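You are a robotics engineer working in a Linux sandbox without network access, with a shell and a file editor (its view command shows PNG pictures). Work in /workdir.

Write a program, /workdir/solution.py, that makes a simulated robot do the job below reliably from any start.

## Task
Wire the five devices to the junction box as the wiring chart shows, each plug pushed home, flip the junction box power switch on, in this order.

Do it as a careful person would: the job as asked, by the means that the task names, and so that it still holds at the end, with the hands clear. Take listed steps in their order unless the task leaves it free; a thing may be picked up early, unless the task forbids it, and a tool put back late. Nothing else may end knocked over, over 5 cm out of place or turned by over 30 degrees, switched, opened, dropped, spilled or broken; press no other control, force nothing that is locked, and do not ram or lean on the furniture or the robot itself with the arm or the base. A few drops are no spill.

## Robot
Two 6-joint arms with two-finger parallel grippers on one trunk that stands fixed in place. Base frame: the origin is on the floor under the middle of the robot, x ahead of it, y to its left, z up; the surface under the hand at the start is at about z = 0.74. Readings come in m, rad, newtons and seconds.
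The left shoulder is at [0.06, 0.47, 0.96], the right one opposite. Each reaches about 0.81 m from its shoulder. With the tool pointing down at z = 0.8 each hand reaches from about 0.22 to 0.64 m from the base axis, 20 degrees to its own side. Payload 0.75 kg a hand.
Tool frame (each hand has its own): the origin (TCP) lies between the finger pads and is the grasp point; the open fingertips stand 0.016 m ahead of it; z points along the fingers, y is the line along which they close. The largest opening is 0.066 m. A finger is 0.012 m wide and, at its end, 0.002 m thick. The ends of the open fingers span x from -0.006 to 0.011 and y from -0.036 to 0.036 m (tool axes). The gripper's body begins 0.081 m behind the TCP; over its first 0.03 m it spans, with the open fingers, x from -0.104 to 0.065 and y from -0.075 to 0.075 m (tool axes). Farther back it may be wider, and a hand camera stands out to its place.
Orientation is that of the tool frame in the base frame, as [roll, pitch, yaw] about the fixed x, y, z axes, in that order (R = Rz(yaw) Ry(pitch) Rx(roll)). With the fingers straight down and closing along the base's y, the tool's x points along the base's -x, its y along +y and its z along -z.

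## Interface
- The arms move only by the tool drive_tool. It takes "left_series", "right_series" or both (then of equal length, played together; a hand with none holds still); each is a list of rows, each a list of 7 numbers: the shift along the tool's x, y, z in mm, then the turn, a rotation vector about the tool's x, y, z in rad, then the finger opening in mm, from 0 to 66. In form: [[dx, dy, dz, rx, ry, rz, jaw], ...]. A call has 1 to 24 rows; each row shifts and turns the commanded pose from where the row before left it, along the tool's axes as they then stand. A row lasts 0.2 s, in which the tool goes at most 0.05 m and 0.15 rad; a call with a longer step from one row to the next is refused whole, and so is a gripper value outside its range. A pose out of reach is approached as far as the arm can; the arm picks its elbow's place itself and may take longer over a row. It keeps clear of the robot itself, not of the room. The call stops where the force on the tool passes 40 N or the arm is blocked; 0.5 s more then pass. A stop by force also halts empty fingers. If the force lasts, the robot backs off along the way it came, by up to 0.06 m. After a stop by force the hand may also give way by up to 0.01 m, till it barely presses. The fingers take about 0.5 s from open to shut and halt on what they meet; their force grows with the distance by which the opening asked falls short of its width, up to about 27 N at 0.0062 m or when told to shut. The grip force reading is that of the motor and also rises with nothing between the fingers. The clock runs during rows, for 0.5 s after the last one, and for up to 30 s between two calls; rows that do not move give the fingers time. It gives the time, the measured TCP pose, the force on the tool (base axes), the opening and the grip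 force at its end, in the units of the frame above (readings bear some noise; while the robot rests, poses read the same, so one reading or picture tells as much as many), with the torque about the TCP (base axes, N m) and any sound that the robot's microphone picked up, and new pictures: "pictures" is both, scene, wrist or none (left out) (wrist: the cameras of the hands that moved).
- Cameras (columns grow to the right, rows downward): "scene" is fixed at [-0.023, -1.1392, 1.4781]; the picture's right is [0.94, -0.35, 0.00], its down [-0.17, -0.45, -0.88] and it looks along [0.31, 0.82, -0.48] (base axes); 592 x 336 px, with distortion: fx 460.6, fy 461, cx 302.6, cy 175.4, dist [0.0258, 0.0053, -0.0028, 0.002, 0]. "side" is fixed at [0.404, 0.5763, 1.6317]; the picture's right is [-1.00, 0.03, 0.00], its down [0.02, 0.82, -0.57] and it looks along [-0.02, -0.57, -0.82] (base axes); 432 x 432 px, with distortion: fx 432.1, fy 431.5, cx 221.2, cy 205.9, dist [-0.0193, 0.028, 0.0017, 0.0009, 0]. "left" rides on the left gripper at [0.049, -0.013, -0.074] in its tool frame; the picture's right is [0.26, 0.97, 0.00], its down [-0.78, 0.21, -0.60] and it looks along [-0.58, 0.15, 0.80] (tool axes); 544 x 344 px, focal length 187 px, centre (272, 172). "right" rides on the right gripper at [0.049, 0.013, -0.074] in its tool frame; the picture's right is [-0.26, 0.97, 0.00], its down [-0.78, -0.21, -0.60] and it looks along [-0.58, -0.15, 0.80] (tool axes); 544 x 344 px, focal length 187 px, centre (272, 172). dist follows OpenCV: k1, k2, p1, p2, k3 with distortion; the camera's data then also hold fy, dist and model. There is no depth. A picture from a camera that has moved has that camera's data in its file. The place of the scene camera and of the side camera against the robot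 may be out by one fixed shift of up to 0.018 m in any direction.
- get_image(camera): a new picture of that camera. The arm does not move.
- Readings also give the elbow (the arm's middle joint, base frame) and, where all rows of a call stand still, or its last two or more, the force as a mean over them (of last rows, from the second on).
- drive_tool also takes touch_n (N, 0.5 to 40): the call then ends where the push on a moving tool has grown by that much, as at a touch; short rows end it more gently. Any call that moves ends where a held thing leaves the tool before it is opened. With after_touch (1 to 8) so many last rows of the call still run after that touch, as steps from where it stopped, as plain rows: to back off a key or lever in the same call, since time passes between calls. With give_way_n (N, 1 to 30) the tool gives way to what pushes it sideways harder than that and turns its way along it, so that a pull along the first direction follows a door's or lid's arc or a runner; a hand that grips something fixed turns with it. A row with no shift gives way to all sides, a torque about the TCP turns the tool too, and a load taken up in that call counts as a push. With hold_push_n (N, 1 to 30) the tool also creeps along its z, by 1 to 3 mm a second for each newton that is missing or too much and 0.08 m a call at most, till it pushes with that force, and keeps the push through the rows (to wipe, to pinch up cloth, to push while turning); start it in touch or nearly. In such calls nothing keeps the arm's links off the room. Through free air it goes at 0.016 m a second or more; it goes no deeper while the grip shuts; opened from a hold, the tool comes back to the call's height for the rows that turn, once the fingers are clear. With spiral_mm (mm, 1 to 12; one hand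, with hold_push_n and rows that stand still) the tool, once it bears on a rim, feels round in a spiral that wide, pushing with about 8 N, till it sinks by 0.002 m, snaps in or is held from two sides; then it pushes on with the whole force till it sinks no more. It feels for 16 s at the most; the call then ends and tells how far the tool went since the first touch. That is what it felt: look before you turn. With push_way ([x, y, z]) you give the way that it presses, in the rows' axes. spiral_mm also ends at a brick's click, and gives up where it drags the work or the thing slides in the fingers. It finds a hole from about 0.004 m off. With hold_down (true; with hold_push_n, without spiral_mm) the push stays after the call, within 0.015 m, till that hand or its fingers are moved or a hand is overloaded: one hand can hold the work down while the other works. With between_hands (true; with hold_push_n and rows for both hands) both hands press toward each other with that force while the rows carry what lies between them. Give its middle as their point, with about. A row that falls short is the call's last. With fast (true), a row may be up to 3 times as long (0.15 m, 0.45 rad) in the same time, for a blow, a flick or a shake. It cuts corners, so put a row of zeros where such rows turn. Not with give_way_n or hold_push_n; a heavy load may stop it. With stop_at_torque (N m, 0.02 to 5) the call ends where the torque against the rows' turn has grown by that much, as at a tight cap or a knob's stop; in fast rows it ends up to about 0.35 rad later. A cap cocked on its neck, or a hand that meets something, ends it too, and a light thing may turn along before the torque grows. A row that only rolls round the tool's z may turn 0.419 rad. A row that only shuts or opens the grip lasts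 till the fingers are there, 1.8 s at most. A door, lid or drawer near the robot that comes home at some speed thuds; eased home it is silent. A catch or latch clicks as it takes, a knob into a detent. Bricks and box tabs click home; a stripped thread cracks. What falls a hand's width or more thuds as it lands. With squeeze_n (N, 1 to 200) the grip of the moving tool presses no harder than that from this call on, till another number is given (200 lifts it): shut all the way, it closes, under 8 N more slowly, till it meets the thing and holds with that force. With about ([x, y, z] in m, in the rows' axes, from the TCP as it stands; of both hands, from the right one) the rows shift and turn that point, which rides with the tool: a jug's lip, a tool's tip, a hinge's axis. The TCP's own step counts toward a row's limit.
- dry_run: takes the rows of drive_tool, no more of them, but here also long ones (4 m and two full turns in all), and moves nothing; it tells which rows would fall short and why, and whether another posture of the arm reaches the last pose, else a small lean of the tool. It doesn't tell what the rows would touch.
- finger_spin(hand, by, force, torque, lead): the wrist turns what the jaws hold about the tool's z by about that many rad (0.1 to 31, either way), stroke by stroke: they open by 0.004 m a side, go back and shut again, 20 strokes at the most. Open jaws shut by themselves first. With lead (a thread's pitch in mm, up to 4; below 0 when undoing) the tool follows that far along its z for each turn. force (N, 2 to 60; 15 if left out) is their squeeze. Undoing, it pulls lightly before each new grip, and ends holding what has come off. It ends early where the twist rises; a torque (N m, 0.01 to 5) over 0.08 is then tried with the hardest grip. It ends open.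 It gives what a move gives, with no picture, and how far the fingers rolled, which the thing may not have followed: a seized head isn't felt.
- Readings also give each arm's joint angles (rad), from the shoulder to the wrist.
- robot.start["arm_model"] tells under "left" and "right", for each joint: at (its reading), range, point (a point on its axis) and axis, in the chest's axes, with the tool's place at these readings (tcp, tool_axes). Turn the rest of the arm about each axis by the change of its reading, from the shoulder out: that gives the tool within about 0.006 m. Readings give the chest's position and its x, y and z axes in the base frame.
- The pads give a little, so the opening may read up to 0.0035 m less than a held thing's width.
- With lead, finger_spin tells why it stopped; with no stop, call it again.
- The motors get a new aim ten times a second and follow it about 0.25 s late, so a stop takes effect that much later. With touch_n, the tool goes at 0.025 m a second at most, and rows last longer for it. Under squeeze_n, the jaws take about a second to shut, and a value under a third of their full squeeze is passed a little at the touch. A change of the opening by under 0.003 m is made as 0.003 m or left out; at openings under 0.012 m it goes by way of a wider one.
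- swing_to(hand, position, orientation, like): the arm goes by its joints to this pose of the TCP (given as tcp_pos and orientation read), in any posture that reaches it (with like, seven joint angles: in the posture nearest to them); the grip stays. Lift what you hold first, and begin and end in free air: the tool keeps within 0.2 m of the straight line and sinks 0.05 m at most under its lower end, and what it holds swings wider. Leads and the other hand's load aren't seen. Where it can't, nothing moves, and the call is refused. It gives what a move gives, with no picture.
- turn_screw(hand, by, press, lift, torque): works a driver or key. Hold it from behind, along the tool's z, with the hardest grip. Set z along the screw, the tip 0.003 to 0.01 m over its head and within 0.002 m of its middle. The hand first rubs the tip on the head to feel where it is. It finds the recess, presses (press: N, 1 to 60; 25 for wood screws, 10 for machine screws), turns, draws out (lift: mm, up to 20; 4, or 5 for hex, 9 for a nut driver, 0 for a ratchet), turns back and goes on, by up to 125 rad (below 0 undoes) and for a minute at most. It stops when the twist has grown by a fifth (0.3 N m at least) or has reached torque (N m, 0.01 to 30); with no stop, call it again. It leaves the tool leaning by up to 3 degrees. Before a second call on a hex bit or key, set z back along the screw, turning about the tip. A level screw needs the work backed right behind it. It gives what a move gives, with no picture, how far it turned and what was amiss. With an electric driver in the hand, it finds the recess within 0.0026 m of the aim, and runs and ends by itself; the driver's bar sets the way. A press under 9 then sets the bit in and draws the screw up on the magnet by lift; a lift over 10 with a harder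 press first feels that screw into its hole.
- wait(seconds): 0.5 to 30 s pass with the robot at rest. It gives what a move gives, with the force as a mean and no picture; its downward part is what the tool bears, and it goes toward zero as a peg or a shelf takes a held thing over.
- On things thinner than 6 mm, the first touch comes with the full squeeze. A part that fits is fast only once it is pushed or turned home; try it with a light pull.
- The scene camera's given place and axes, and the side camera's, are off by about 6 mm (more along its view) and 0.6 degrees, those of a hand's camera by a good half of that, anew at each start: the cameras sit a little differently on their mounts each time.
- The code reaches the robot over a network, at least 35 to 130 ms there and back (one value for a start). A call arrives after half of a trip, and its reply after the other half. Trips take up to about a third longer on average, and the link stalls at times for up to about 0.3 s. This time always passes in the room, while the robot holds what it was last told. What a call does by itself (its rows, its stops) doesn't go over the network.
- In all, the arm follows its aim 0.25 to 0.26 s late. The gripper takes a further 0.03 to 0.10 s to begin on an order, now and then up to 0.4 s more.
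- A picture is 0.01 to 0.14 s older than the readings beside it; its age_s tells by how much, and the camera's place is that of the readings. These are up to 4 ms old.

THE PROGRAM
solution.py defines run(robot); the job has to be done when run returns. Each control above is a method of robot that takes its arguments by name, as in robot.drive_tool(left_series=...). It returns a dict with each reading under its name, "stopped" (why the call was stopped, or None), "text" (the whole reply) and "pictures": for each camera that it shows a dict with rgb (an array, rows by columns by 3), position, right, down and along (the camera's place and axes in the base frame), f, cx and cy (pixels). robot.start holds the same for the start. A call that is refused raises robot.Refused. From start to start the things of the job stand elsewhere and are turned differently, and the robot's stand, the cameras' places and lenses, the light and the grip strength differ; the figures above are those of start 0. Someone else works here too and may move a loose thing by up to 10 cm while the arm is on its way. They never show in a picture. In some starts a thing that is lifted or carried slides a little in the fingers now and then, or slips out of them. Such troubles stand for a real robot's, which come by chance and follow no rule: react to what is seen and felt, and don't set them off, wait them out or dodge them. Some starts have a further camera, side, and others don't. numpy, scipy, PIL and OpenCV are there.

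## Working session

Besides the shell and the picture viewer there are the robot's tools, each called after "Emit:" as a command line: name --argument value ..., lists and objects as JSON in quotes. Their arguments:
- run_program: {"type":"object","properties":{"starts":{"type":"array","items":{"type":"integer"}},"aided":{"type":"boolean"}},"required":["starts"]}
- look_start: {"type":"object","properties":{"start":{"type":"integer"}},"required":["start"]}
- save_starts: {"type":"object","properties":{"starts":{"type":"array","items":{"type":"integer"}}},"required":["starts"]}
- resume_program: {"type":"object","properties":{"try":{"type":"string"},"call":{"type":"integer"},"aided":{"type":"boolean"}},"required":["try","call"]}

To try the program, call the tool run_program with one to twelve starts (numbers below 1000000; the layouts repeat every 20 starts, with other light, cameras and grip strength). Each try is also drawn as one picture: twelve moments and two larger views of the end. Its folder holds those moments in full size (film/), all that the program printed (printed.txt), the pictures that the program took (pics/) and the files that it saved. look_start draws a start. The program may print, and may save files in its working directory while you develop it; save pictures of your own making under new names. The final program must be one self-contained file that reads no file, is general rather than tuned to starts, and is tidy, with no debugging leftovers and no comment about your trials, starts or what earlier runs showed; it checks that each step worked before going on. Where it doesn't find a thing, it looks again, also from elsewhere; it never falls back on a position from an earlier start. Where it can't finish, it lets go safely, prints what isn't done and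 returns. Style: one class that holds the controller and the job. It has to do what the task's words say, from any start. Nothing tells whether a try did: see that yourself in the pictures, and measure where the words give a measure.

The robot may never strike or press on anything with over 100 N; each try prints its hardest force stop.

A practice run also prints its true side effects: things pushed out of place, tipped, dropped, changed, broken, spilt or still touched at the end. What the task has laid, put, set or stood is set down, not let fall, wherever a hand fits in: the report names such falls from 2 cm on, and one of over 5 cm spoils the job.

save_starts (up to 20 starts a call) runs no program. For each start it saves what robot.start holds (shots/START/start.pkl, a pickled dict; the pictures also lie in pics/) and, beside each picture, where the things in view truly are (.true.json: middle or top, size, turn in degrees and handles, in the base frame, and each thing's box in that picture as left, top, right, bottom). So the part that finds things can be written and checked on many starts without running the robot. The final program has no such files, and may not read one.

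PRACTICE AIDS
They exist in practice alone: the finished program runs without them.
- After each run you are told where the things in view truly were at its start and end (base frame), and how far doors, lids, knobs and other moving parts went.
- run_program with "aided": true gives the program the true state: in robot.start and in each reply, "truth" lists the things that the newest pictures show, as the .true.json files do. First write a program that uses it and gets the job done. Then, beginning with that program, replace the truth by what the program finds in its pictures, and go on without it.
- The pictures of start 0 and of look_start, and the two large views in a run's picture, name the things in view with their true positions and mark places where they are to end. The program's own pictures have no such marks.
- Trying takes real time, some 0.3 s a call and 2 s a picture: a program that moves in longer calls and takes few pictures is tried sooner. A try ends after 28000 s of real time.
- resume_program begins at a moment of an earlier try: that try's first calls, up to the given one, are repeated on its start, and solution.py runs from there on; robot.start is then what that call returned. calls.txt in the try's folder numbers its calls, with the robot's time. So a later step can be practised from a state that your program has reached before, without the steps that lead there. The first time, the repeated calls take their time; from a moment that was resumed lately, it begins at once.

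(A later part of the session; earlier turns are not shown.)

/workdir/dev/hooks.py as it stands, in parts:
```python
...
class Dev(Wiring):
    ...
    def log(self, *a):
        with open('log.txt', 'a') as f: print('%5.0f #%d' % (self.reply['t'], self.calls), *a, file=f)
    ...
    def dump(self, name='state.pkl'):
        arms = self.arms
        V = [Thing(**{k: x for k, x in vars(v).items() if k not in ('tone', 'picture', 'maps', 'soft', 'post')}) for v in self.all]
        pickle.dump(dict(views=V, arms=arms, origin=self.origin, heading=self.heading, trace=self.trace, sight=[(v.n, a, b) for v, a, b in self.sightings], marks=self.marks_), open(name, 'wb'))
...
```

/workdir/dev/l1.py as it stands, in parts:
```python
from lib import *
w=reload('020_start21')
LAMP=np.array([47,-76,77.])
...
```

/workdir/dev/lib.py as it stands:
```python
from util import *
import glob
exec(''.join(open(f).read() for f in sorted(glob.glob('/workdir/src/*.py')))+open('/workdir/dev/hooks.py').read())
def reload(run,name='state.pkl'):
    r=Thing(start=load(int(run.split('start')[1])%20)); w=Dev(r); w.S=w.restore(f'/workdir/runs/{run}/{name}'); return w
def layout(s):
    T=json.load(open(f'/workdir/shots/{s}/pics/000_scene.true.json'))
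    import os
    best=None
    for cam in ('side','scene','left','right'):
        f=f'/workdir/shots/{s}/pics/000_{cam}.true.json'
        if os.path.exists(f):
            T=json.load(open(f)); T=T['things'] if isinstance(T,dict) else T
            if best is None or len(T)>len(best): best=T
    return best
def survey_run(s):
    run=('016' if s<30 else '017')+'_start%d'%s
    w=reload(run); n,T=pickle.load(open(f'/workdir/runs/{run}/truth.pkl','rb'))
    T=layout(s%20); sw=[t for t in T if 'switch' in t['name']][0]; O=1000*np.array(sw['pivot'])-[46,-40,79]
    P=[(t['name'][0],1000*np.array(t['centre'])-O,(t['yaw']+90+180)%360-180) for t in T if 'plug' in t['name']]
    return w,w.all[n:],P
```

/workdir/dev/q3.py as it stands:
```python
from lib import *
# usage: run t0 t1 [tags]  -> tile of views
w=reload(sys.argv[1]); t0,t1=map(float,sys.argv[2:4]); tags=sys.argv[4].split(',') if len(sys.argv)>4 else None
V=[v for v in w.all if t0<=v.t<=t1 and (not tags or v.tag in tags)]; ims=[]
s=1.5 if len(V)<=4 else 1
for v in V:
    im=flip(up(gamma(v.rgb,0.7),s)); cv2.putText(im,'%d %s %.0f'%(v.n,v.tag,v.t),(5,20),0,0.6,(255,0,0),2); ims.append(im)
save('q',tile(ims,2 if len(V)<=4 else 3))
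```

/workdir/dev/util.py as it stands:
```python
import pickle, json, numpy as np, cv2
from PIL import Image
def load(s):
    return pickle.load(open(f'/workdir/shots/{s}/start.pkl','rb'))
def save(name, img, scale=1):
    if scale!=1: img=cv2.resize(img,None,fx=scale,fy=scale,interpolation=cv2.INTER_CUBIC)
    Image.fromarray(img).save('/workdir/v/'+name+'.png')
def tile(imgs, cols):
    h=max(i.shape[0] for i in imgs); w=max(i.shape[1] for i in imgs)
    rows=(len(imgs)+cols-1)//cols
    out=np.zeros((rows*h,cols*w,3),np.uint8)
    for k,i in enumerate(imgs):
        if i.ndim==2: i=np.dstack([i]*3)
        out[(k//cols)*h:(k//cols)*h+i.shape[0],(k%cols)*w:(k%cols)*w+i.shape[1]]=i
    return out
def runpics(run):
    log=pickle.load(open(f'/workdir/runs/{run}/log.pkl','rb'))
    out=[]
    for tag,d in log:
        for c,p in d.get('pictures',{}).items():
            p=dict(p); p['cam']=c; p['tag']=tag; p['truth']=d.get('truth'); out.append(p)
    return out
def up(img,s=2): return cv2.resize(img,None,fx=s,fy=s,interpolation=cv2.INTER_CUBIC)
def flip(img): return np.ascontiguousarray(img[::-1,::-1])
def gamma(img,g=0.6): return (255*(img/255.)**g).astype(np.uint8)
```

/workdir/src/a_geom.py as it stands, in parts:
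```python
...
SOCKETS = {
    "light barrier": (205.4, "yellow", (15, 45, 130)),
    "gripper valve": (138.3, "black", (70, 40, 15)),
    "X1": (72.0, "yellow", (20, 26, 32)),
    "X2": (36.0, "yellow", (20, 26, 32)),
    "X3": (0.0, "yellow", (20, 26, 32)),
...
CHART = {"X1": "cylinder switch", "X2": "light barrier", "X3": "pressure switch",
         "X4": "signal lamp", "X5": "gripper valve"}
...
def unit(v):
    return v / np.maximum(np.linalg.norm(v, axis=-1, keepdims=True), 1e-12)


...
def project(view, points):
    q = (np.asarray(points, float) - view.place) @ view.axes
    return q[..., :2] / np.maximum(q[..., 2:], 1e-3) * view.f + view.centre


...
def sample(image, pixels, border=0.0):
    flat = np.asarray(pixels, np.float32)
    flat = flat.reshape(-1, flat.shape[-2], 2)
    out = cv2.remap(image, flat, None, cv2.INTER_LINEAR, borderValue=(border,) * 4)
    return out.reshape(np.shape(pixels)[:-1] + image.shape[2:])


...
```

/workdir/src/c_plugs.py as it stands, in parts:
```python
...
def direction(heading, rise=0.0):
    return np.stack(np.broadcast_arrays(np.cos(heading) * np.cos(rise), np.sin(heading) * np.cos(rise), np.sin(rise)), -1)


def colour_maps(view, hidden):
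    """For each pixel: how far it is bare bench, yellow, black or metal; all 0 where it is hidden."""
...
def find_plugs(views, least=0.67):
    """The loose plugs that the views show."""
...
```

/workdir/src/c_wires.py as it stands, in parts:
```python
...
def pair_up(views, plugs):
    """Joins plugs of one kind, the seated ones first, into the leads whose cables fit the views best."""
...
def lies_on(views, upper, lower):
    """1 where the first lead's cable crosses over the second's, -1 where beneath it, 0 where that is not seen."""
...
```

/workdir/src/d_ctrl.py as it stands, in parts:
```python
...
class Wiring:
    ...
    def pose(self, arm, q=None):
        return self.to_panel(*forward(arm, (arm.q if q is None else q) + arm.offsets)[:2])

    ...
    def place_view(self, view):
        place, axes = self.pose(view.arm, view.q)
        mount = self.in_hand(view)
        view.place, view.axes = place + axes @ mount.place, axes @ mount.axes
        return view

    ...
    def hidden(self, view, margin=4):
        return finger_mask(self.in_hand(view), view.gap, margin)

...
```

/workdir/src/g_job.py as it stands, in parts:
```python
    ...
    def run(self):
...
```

```bash
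cd /workdir; cat > dev/bad.sh <<'E'
#!/bin/bash
# only the notable lines: bad.sh run...
for r in "$@"; do echo "== $r"; grep -E "!!|FAILED|MISS|STUCK|LAY|DRAG|RESEAT|END|views None|lost \{|proud \['| r[+-][0-9]+ [0-9]+:|switch [0-9]+ False|Error" /workdir/runs/$r/log.txt | cut -c1-130 | tr -s ' '; done
E
grep -v survey runs/028_start20/log.txt | cut -c1-140 | tr -s ' ' | sed -n '1,14p;30,46p'; tail -6 runs/028_start20/log.txt | cut -c1-100; cd dev; python3 q3.py 028_start20 850 880
```

```text
 36 #34 calibrated [0.3, 0.59, 0.77] [468.2 -50. 737.9]
 50 #47 CONNECT signal lamp (-96,-101,8 h-20 r0)
 67 #55 take right 20 [-7.6 0. 11. ] tcp [-102.6 -96.9 19.2] gap 14.9 F [-2.1 -2.6 4.7]
 67 #56 taken (-95,-99,8 h-21 r0) in hand [-3.5 0.7 13.2] gap 14.9
 73 #60 before (-28,-270,46 h0 r0) in hand [-4.7 -0.1 13.6] gap 14.9
 81 #68 push n2 t1.4 4:2.6 8:3.4 13:4.4 18:8.5 SNAP
 98 #84 CONNECT X4 (-84,-25,8 h40 r0)
 113 #92 take right 20 [-3.9 0. 11. ] tcp [-87.3 -25.4 19.2] gap 15.2 F [-2.9 -3.7 7. ]
 113 #93 taken (-83,-22,8 h39 r0) in hand [-1.3 -0. 12.4] gap 15.2
 122 #99 before (-27,-36,47 h1 r0) in hand [-1.9 0.4 11.6] gap 15.2
 129 #107 push n4 t-0.4 4:1.8 8:2.6 13:4.0 18:4.5 22:8.1/1 SNAP
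 146 #121 CONNECT gripper valve (-120,133,8 h35 r0)
 157 #128 take left 20 [-5.5 -0. 10.7] tcp [-122.1 128.1 18.9] gap 14.9 F [-2.1 5.4 7.2]
 157 #129 taken (-117,131,9 h36 r0) in hand [-2. -0.7 11.4] gap 14.9
 358 #247 before (-35,-109,47 h5 r5) in hand [-4.3 -0.3 13.8] gap 12.1
 366 #254 push n8 t-13.0 4:-11.5/-4 8:-7.8/-6 13:-5.3/-8 18:-4.0/-11 
 366 #255 STUCK (-25,-99,36 h1 r19) in hand [-1.7 -0.3 12.3] gap 12.1
 379 #260 LAY (-80,-130,7 h0 r0)
 389 #266 FAILED cylinder switch
 403 #277 CONNECT cylinder switch (-88,-100,35 h-169 r26)
 428 #286 take right -20 flip [ 5. -0. 6.2] tcp [ -91.5 -100.8 42.8] gap 12.1 F [ 0.9 -0.6 0.5]
 428 #287 taken (-89,-100,32 h18 r27) in hand [-3.6 0.4 10.5] gap 12.1
 428 #287 LAY (-125,-160,7 h-30 r0)
 553 #305 CONNECT X1 (-101,37,7 h53 r0)
 570 #313 take right 20 [-2.4 -0. 12.4] tcp [-101.9 35.6 19.4] gap 12.1 F [-0.2 -1.6 4.2]
 570 #314 taken (-98,41,7 h52 r1) in hand [-1.8 0.3 13.9] gap 12.1
 586 #324 before (-24,72,46 h0 r2) in hand [-2. 0. 13.7] gap 12.1
 592 #329 push n8 t-2.3 4:-0.1 8:1.6 13:6.1/-1 SNAP
 610 #342 CONNECT cylinder switch (-130,-63,7 h-75 r0)
 626 #350 take right 20 [-6.3 0. 12.2] tcp [-132.4 -58.3 19.2] gap 12.1 F [-2.8 -3. 9.2]
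 626 #351 taken (-132,-62,7 h-75 r0) in hand [ 0.7 -0.6 12.7] gap 12.1
  847 #510     push n4 t3.0 4:4.0/-1 8:5.2/-1 13:6.4/-1 18:8.0/-2 SNAP
  866 #521 seats 3 views; lost set() proud []
  876 #530 switch 9 False
  892 #544 switch 14 False
  908 #558 switch 14 False
  912 #560 END [] real 2986 ['(-16,-36,46 h0 r1)']
```

View /workdir/v/q.png

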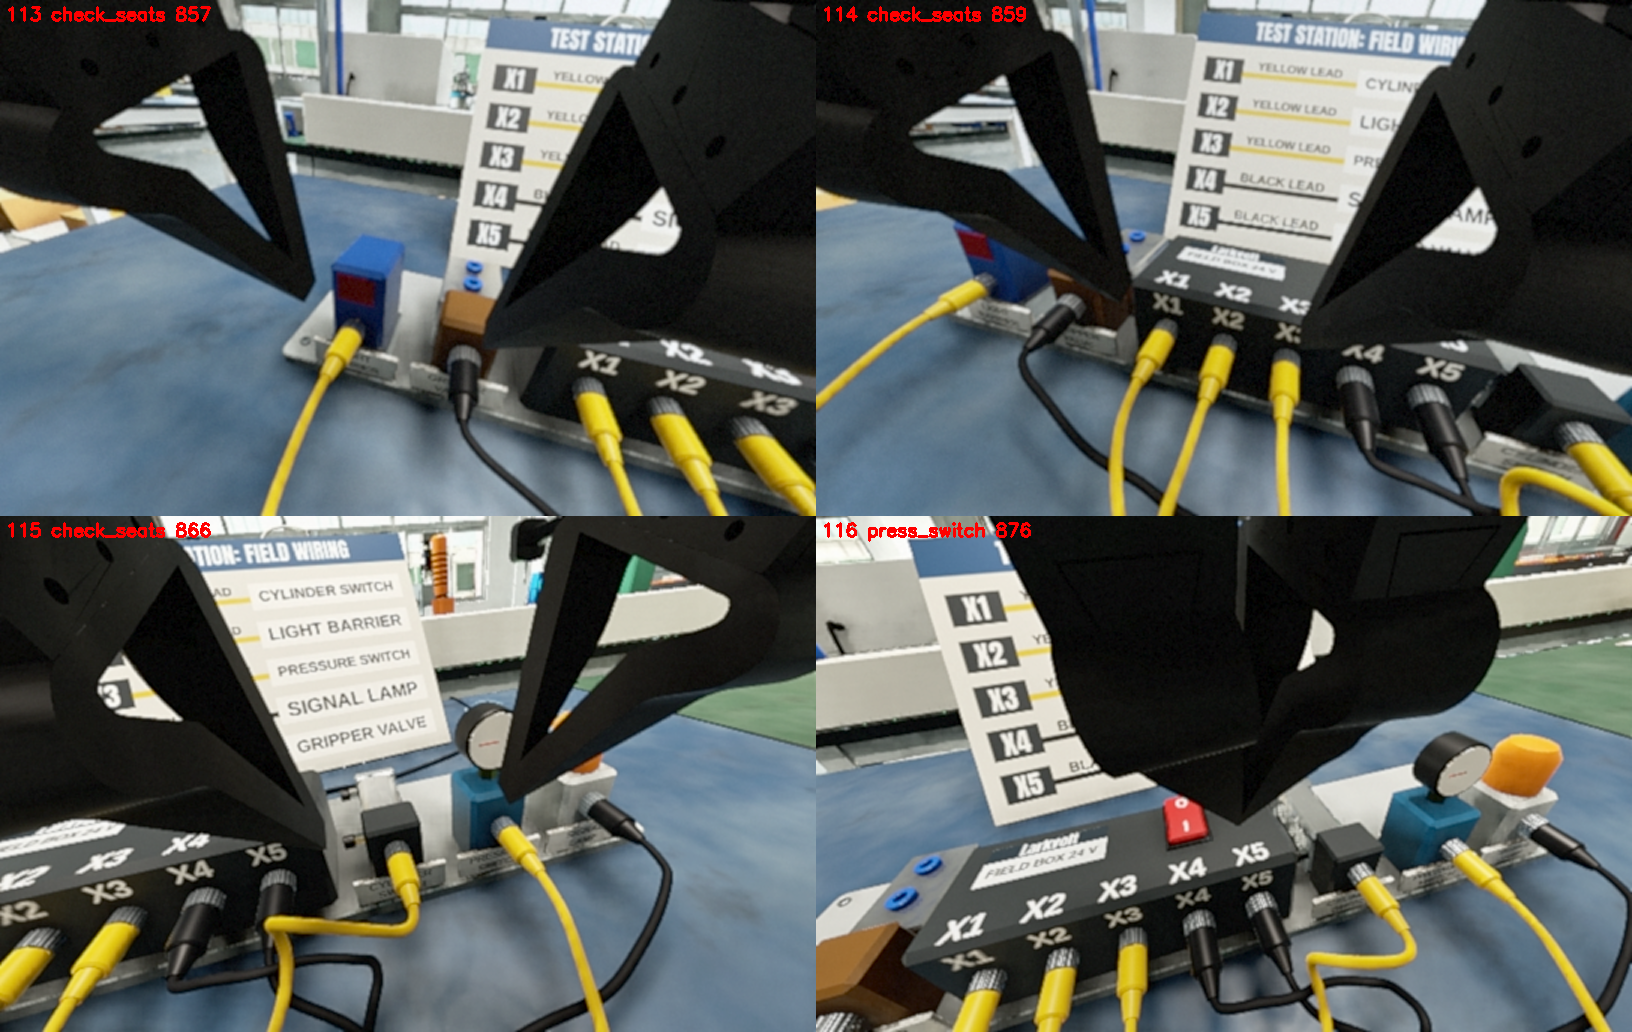

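```bash
cd /workdir; grep -v survey runs/028_start22/log.txt | cut -c1-170 | tr -s ' ' | sed -n '12,32p'; grep -h "  push " runs/028_start2*/log.txt | sed 's/.*push //' | cut -c1-110; cd dev; python3 q3.py 028_start22 160 203 line_up,survey
```

```text
 142 #118 CONNECT X5 (-67,112,8 h30 r0)
 157 #126 take left 20 [-6.1 -0. 10.1] tcp [-72.5 108.8 18.3] gap 15.0 F [-3. 2.9 4.6]
 157 #127 taken (-66,112,8 h27 r0) in hand [-3.3 -0.3 12.2] gap 15.0
 166 #134 before (-27,-72,46 h-1 r0) in hand [-3.1 -0. 11.2] gap 15.0
 180 #147 push n4 t0.4 4:2.8 8:4.6 13:5.0/-1 18:5.2/-1 22:5.6/-2 26:5.8/-2 r+4 26:5.2/-4 r+4 26:4.4/-4 r-12 26:4.4/-4 r-4 26:4.4/-4 r+8 
 180 #148 STUCK (-18,-72,43 h0 r7) in hand [-2.3 -0.2 12. ] gap 15.0
 190 #156 FAILED X5
 202 #167 CONNECT X5 (-26,-85,26 h138 r47)
 202 #167 DRAG 0
 202 #167 FAILED X5
 219 #176 CONNECT X5 (-22,-73,49 h6 r5)
 236 #184 !! take stopped in row 1 (right hand): the force on the tool passed its limit at 50 N (the readings are from after the stop); the commande 
 240 #187 take right 20 None tcp [-10.5 -65.6 99.5] gap 22.0 F [ 0. -0.5 -1.4]
 240 #187 FAILED X5
 254 #198 CONNECT X5 (-68,-49,8 h-21 r0)
 275 #206 take right 20 [-6.9 0. 10.4] tcp [-74.6 -44.8 18.6] gap 15.2 F [-2.8 -5.1 3.5]
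 275 #207 taken (-67,-48,8 h-21 r0) in hand [-4.1 -0.2 12.8] gap 15.2
 320 #217 before (-26,-74,47 h0 r0) in hand [-4. 0.3 12.5] gap 15.2
 328 #224 push n8 t-0.8 4:1.0 8:3.2 13:4.0/-1 18:4.9 22:9.4 SNAP
 453 #271 CONNECT gripper valve (-126,194,8 h54 r0)
 469 #279 take left 20 [-5.4 -0. 10.7] tcp [-127.4 188.3 18.9] gap 15.0 F [-4.4 2.3 10.4]
n2 t1.4 4:2.6 8:3.4 13:4.4 18:8.5 SNAP
n4 t-0.4 4:1.8 8:2.6 13:4.0 18:4.5 22:8.1/1 SNAP
n2 t0.2 4:1.6/-1 8:2.8/-1 13:3.7/-1 18:5.0/-1 22:7.0/-2 26:10.5/-3 
22:-15.6/-2 27:-13.7/-2 SNAP
n2 t2.2 4:2.9 8:5.5 13:6.4/-1 18:6.9/-2 22:7.2/-1 26:8.8/-1 r+4 26:10.6/-2 r+4 26:13.0/-3 SNAP
n8 t-13.0 4:-11.5/-4 8:-7.8/-6 13:-5.3/-8 18:-4.0/-11 
n8 t-2.3 4:-0.1 8:1.6 13:6.1/-1 SNAP
n4 t3.5 4:4.9 8:5.7 13:6.7 18:8.6 22:11.3 SNAP
n4 t-0.0 4:0.3 8:4.8 13:9.3 SNAP
n4 t0.3 4:1.4 8:3.0 13:4.4 18:5.4 22:7.9 26:10.1 SNAP
n2 t0.3 4:1.8 8:3.7 13:8.7 SNAP
n4 t3.0 4:4.0/-1 8:5.2/-1 13:6.4/-1 18:8.0/-2 SNAP
n4 t0.6 4:2.4 8:3.8 13:6.1 18:8.2 SNAP
n8 t0.4 4:2.5 8:4.9 13:7.6 18:10.0 SNAP
n4 t0.4 4:2.8 8:4.6 13:5.0/-1 18:5.2/-1 22:5.6/-2 26:5.8/-2 r+4 26:5.2/-4 r+4 26:4.4/-4 r-12 26:4.4/-4 r-4 26:
n8 t-0.8 4:1.0 8:3.2 13:4.0/-1 18:4.9 22:9.4 SNAP
n4 t1.9 4:3.8 8:5.0 13:6.1 18:9.8 SNAP
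n4 t-1.4 4:1.1 8:2.0 13:3.8 18:6.1 22:7.5 SNAP
n8 t0.5 4:1.3 8:2.7 13:3.7 18:5.3 22:7.0 26:9.1 SNAP
n4 t0.9 4:3.4 8:4.2 13:5.4 18:9.5 SNAP
n4 t1.3 4:2.4 8:3.9 13:5.3 18:8.2 SNAP
n4 t1.2 4:2.0 8:2.7 13:3.3 18:4.8 22:8.5 SNAP
n4 t1.8 4:2.9 8:4.3 13:5.7 18:9.9 SNAP
n4 t0.7 4:2.6 8:4.1 13:4.8 18:5.8 22:9.8 SNAP
n2 t0.5 4:0.5/-1 8:3.6/-1 13:5.0/-1 18:6.0/-1 22:9.4 SNAP
n8 t-4.6 4:-4.5/-5 8:3.9/-4 13:5.4/-9 
n6 t-1.3 4:0.6 8:2.5 13:3.7 18:4.0 22:8.7 SNAP
n2 t0.6 4:1.5 8:2.6 13:3.6 18:5.3 22:8.4 SNAP
n2 t-0.1 4:0.0/-1 8:2.7/-1 13:4.1/-1 18:5.8 22:9.5 SNAP
n2 t1.7 4:4.0 8:5.6 13:9.7 SNAP
n2 t0.2 4:0.2 8:0.8 13:5.6 18:9.4 SNAP
n2 t1.9 4:4.0 8:5.4 13:6.1 18:8.9 SNAP
n4 t-1.3 4:0.0/-1 8:1.2 13:2.0/-1 18:3.4/-2 22:3.6/-2 26:3.9/-2 r+4 26:8.4/2 SNAP
n2 t0.2 4:1.7 8:3.2 13:4.5 18:5.2 22:6.8 26:9.7 SNAP
n2 t-0.0 4:0.4 8:1.9 13:2.6 18:3.4 22:6.4 26:8.5 SNAP
n6 t1.8 4:3.5/-1 8:4.9/-1 13:5.7/-2 18:6.6/-2 22:7.1/-3 26:7.3/-4 r+4 26:6.1/-4 r+4 26:5.8/-5 r-12 26:12.9 SNA
n4 t1.4 4:1.4 8:3.9 13:5.9 18:6.5/-2 22:6.7/-3 26:6.8/-3 r+4 26:7.6/-3 r+4 26:9.4/-3 r-12 26:9.4/-3 r-4 26:9.4
22:-13.7/2 SNAP
n6 t0.6 4:1.5 8:3.3 13:4.8 18:5.5 22:8.2 SNAP
n9 t7.4 4:9.2/-10 8:9.3/-10 13:9.2/-10 18:9.3/-10 22:9.4/-10 26:9.1/-10 r+4 26:9.9/-6 r+4 26:15.3 r-12 26:20.1
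n2 t-0.2 4:0.3 8:3.8 13:5.0 18:9.1 SNAP
n2 t1.9 4:2.7 8:3.8 13:4.6 18:5.2/-1 22:6.5/-1 26:9.0/-1 SNAP
n2 t-3.9 4:-3.7/-3 8:-3.6/-3 13:-0.3/-3 18:-0.1/-3 22:1.0/-3 26:1.3/-3 r+4 26:0.5/-5 r+4 26:-0.1/-6 r-12 26:7.
n4 t-0.2 4:1.3 8:3.1/-1 13:4.6 18:6.8 22:9.1 SNAP
n2 t-2.2 4:-2.0 8:0.9 13:1.9 18:2.9 22:5.9 26:8.2/-2 
22:-16.1 27:-15.1 SNAP
n4 t5.1 4:5.8 8:7.0 13:7.4 18:9.0 22:13.3 SNAP
n4 t0.8 4:3.3 8:6.7 13:7.2 18:11.2 SNAP
n2 t-0.7 4:-0.4/-1 8:-0.3/-1 13:3.5/-1 18:4.8/-1 22:5.4/-1 26:9.9 SNAP
n4 t3.6 4:5.4 8:6.6 13:7.2 18:7.9 22:10.0 26:13.2 SNAP
n4 t1.0 4:3.1 8:5.1 13:8.7 SNAP
n4 t0.3 4:1.1 8:1.8 13:2.4 18:2.4 22:2.8 26:6.2 r+4 26:7.8 r+4 26:8.3 r-12 26:14.9/5 r+4 
22:-10.8 SNAP
n4 t-1.1 4:0.9 8:2.3 13:3.0 18:7.1 SNAP
n4 t-0.7 4:0.6 8:2.1 13:2.8 18:3.6 22:4.1/-1 26:4.0/-1 r+4 26:3.4/-2 r+4 26:2.9/-3 r-12 26:5.7/2 r-4 26:6.3/3 
22:-12.3/-2 SNAP
n2 t-0.6 4:0.0 8:3.6 13:5.9 18:7.0 22:9.0 SNAP
n6 t-0.6 4:2.9 8:5.5 13:8.3 SNAP
n4 t0.7 4:2.5 8:4.2 13:5.5 18:10.1 SNAP
n4 t0.8 4:2.1 8:3.6 13:4.9 18:9.5/-1 SNAP
n2 t-0.7 4:0.6 8:2.2/-1 13:3.6/-1 18:4.1/-1 22:4.4/-2 26:5.9/-2 r+4 26:5.8/-1 r+4 26:5.0/-2 r-12 26:8.0/2 r-4 
22:-12.0/1 27:-11.8/1 32:-11.7/1 r+4 32:-12.5 r+4 32:-13.7/-2 r-12 32:-9.6/4 r-4 32:-7.2/7 SNAP
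n4 t-1.8 4:-0.9 8:0.1 13:1.9 18:2.4 22:3.7 26:7.6 SNAP
n4 t-1.1 4:-1.2/-2 8:-0.9/-2 13:3.5/-1 18:8.6/-1 SNAP
n8 t-0.4 4:1.0 8:2.8 13:3.8 18:5.3 22:9.5 SNAP
```

View /workdir/v/q.png

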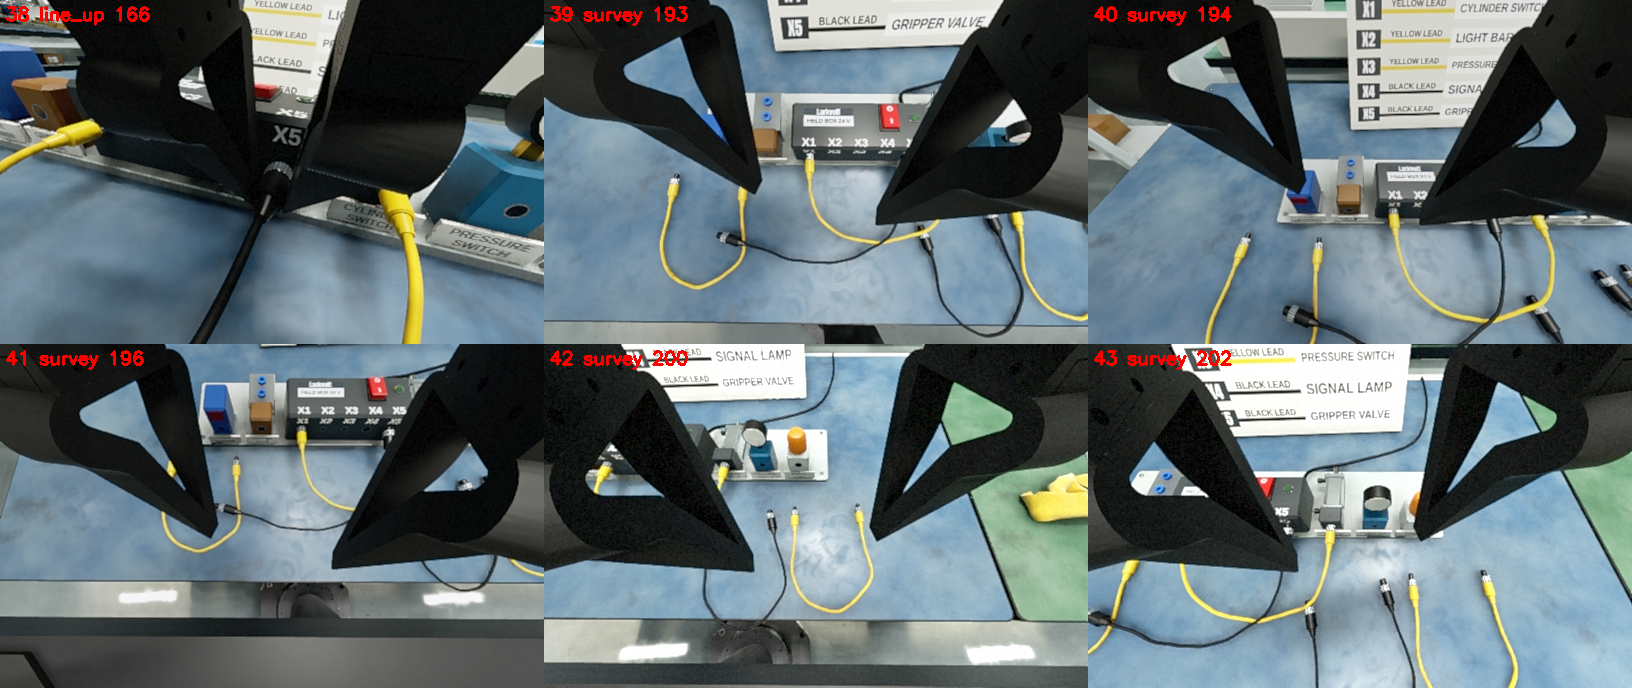

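```bash
cd /workdir/dev; cat > lay.py <<'E'
from lib import *
out={}
for s in range(20,40):
    w,V,P=survey_run(s)
    for v in V:
        w.place_view(v); v.maps=colour_maps(v,w.hidden(v)); v.soft=cv2.GaussianBlur(v.maps,(0,0),0.6)
    plugs=sorted(find_plugs(V),key=lambda p:-p.score); L=[]
    for kind,n in (('yellow',6),('black',4)): L+=pair_up(V,[p for p in plugs if p.kind==kind][:n])
    L.sort(key=lambda l:-sum(p.pose[1] for p in l.plugs))
    rel=[(i,k) for i,a in enumerate(L) for k,b in enumerate(L) if lies_on(V,a,b)>0]
    out[s]=(L,rel,w.origin)
pickle.dump(out,open('layouts.pkl','wb'))
E
time python3 lay.py; cat > lay2.py <<'E'
from lib import *
out=pickle.load(open('layouts.pkl','rb')); ims=[]
for s,(L,rel,O) in out.items():
    im=np.full((190,560,3),(120,150,190),np.uint8); f=lambda p:(int(280-p[1]/2),int(35-p[0]/2))
    cv2.rectangle(im,f((60,240)),f((0,-305)),(90,90,90),-1); cv2.line(im,f((-248,560)),f((-248,-560)),(255,255,255))
    for n,(y,k,_) in SOCKETS.items(): cv2.circle(im,f((0,y)),3,(255,220,0) if k=='yellow' else (0,0,0),-1)
    for i in sorted(range(len(L)),key=lambda i:sum(a==i for a,b in rel)-sum(b==i for a,b in rel)):
        l=L[i]; c=(255,220,0) if l.kind=='yellow' else (0,0,0)
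        if l.path is not None: cv2.polylines(im,[np.array([f(p) for p in l.path])],False,c,2)
        for p in l.plugs: cv2.line(im,f(p.pose[:3]-22*direction(p.pose[3])),f(p.pose[:3]+22*direction(p.pose[3])),c,6)
    cv2.putText(im,'%d O(%.0f,%.0f) %s'%(s,O[0],O[1],' '.join('%d>%d'%r for r in rel)),(3,184),0,0.5,(255,255,255),1); ims.append(im)
save('q',tile(ims,3))
E
python3 lay2.py
```

```text
real	1m30.656s
user	1m42.991s
sys	0m1.283s
```

View /workdir/v/q.png

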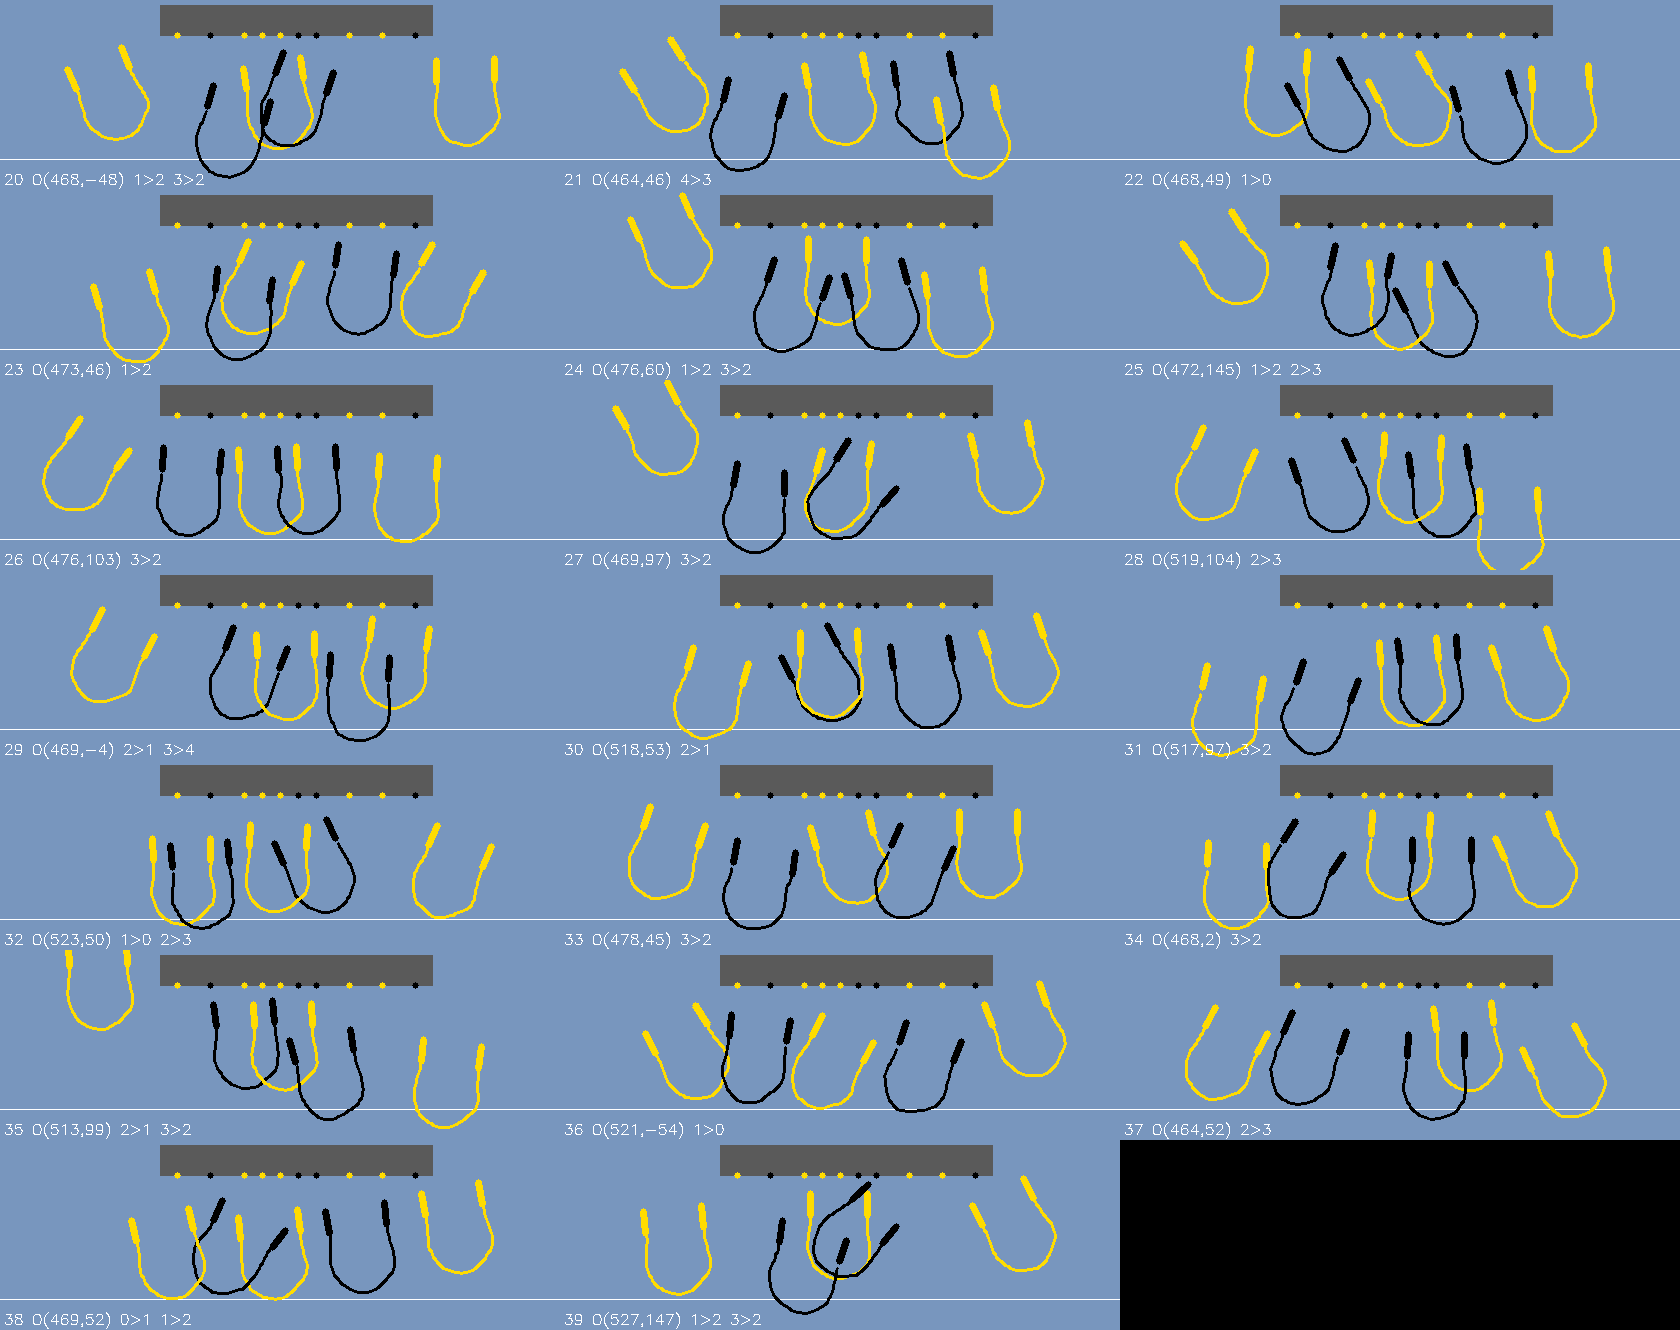

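```bash
cd /workdir/dev; cat > can.py <<'E'
from lib import *
ims=[]
for run in ('028_start22','020_start21'):
    w=reload(run); V=[v for v in w.all if v.tag=='survey'][-7:]
    for v in V: w.place_view(v); v.h=w.hidden(v)
    P=np.stack(np.meshgrid(np.arange(20,-300,-1.),np.arange(380,-420,-1.),[28.],indexing='ij'),-1)[:,:,0]
    tot=0;W=0
    for v in V:
        px=project(v,P); k=(1-sample(v.h,px,1.0))*np.maximum(unit(v.place-P)[...,2],0)**40
        tot=tot+sample(gamma(v.rgb,0.7),px)*k[...,None]; W=W+k
    im=(tot/(W[...,None]+1e-30)).astype(np.uint8).copy()
    for x in range(0,-300,-50): cv2.line(im,(0,20-x),(15,20-x),(255,0,0)); cv2.putText(im,str(x),(16,24-x),0,0.4,(255,0,0))
    for a,b in CHART.items():
        y1,y2=SOCKETS[a][0],SOCKETS[b][0]
        cv2.ellipse(im,(int(380-(y1+y2)/2),58),(int(abs(y1-y2)/2),120),0,0,180,(255,0,0),1)
    ims.append(im)
save('q',tile(ims,2))
E
python3 can.py
```

```text
(no output)
```

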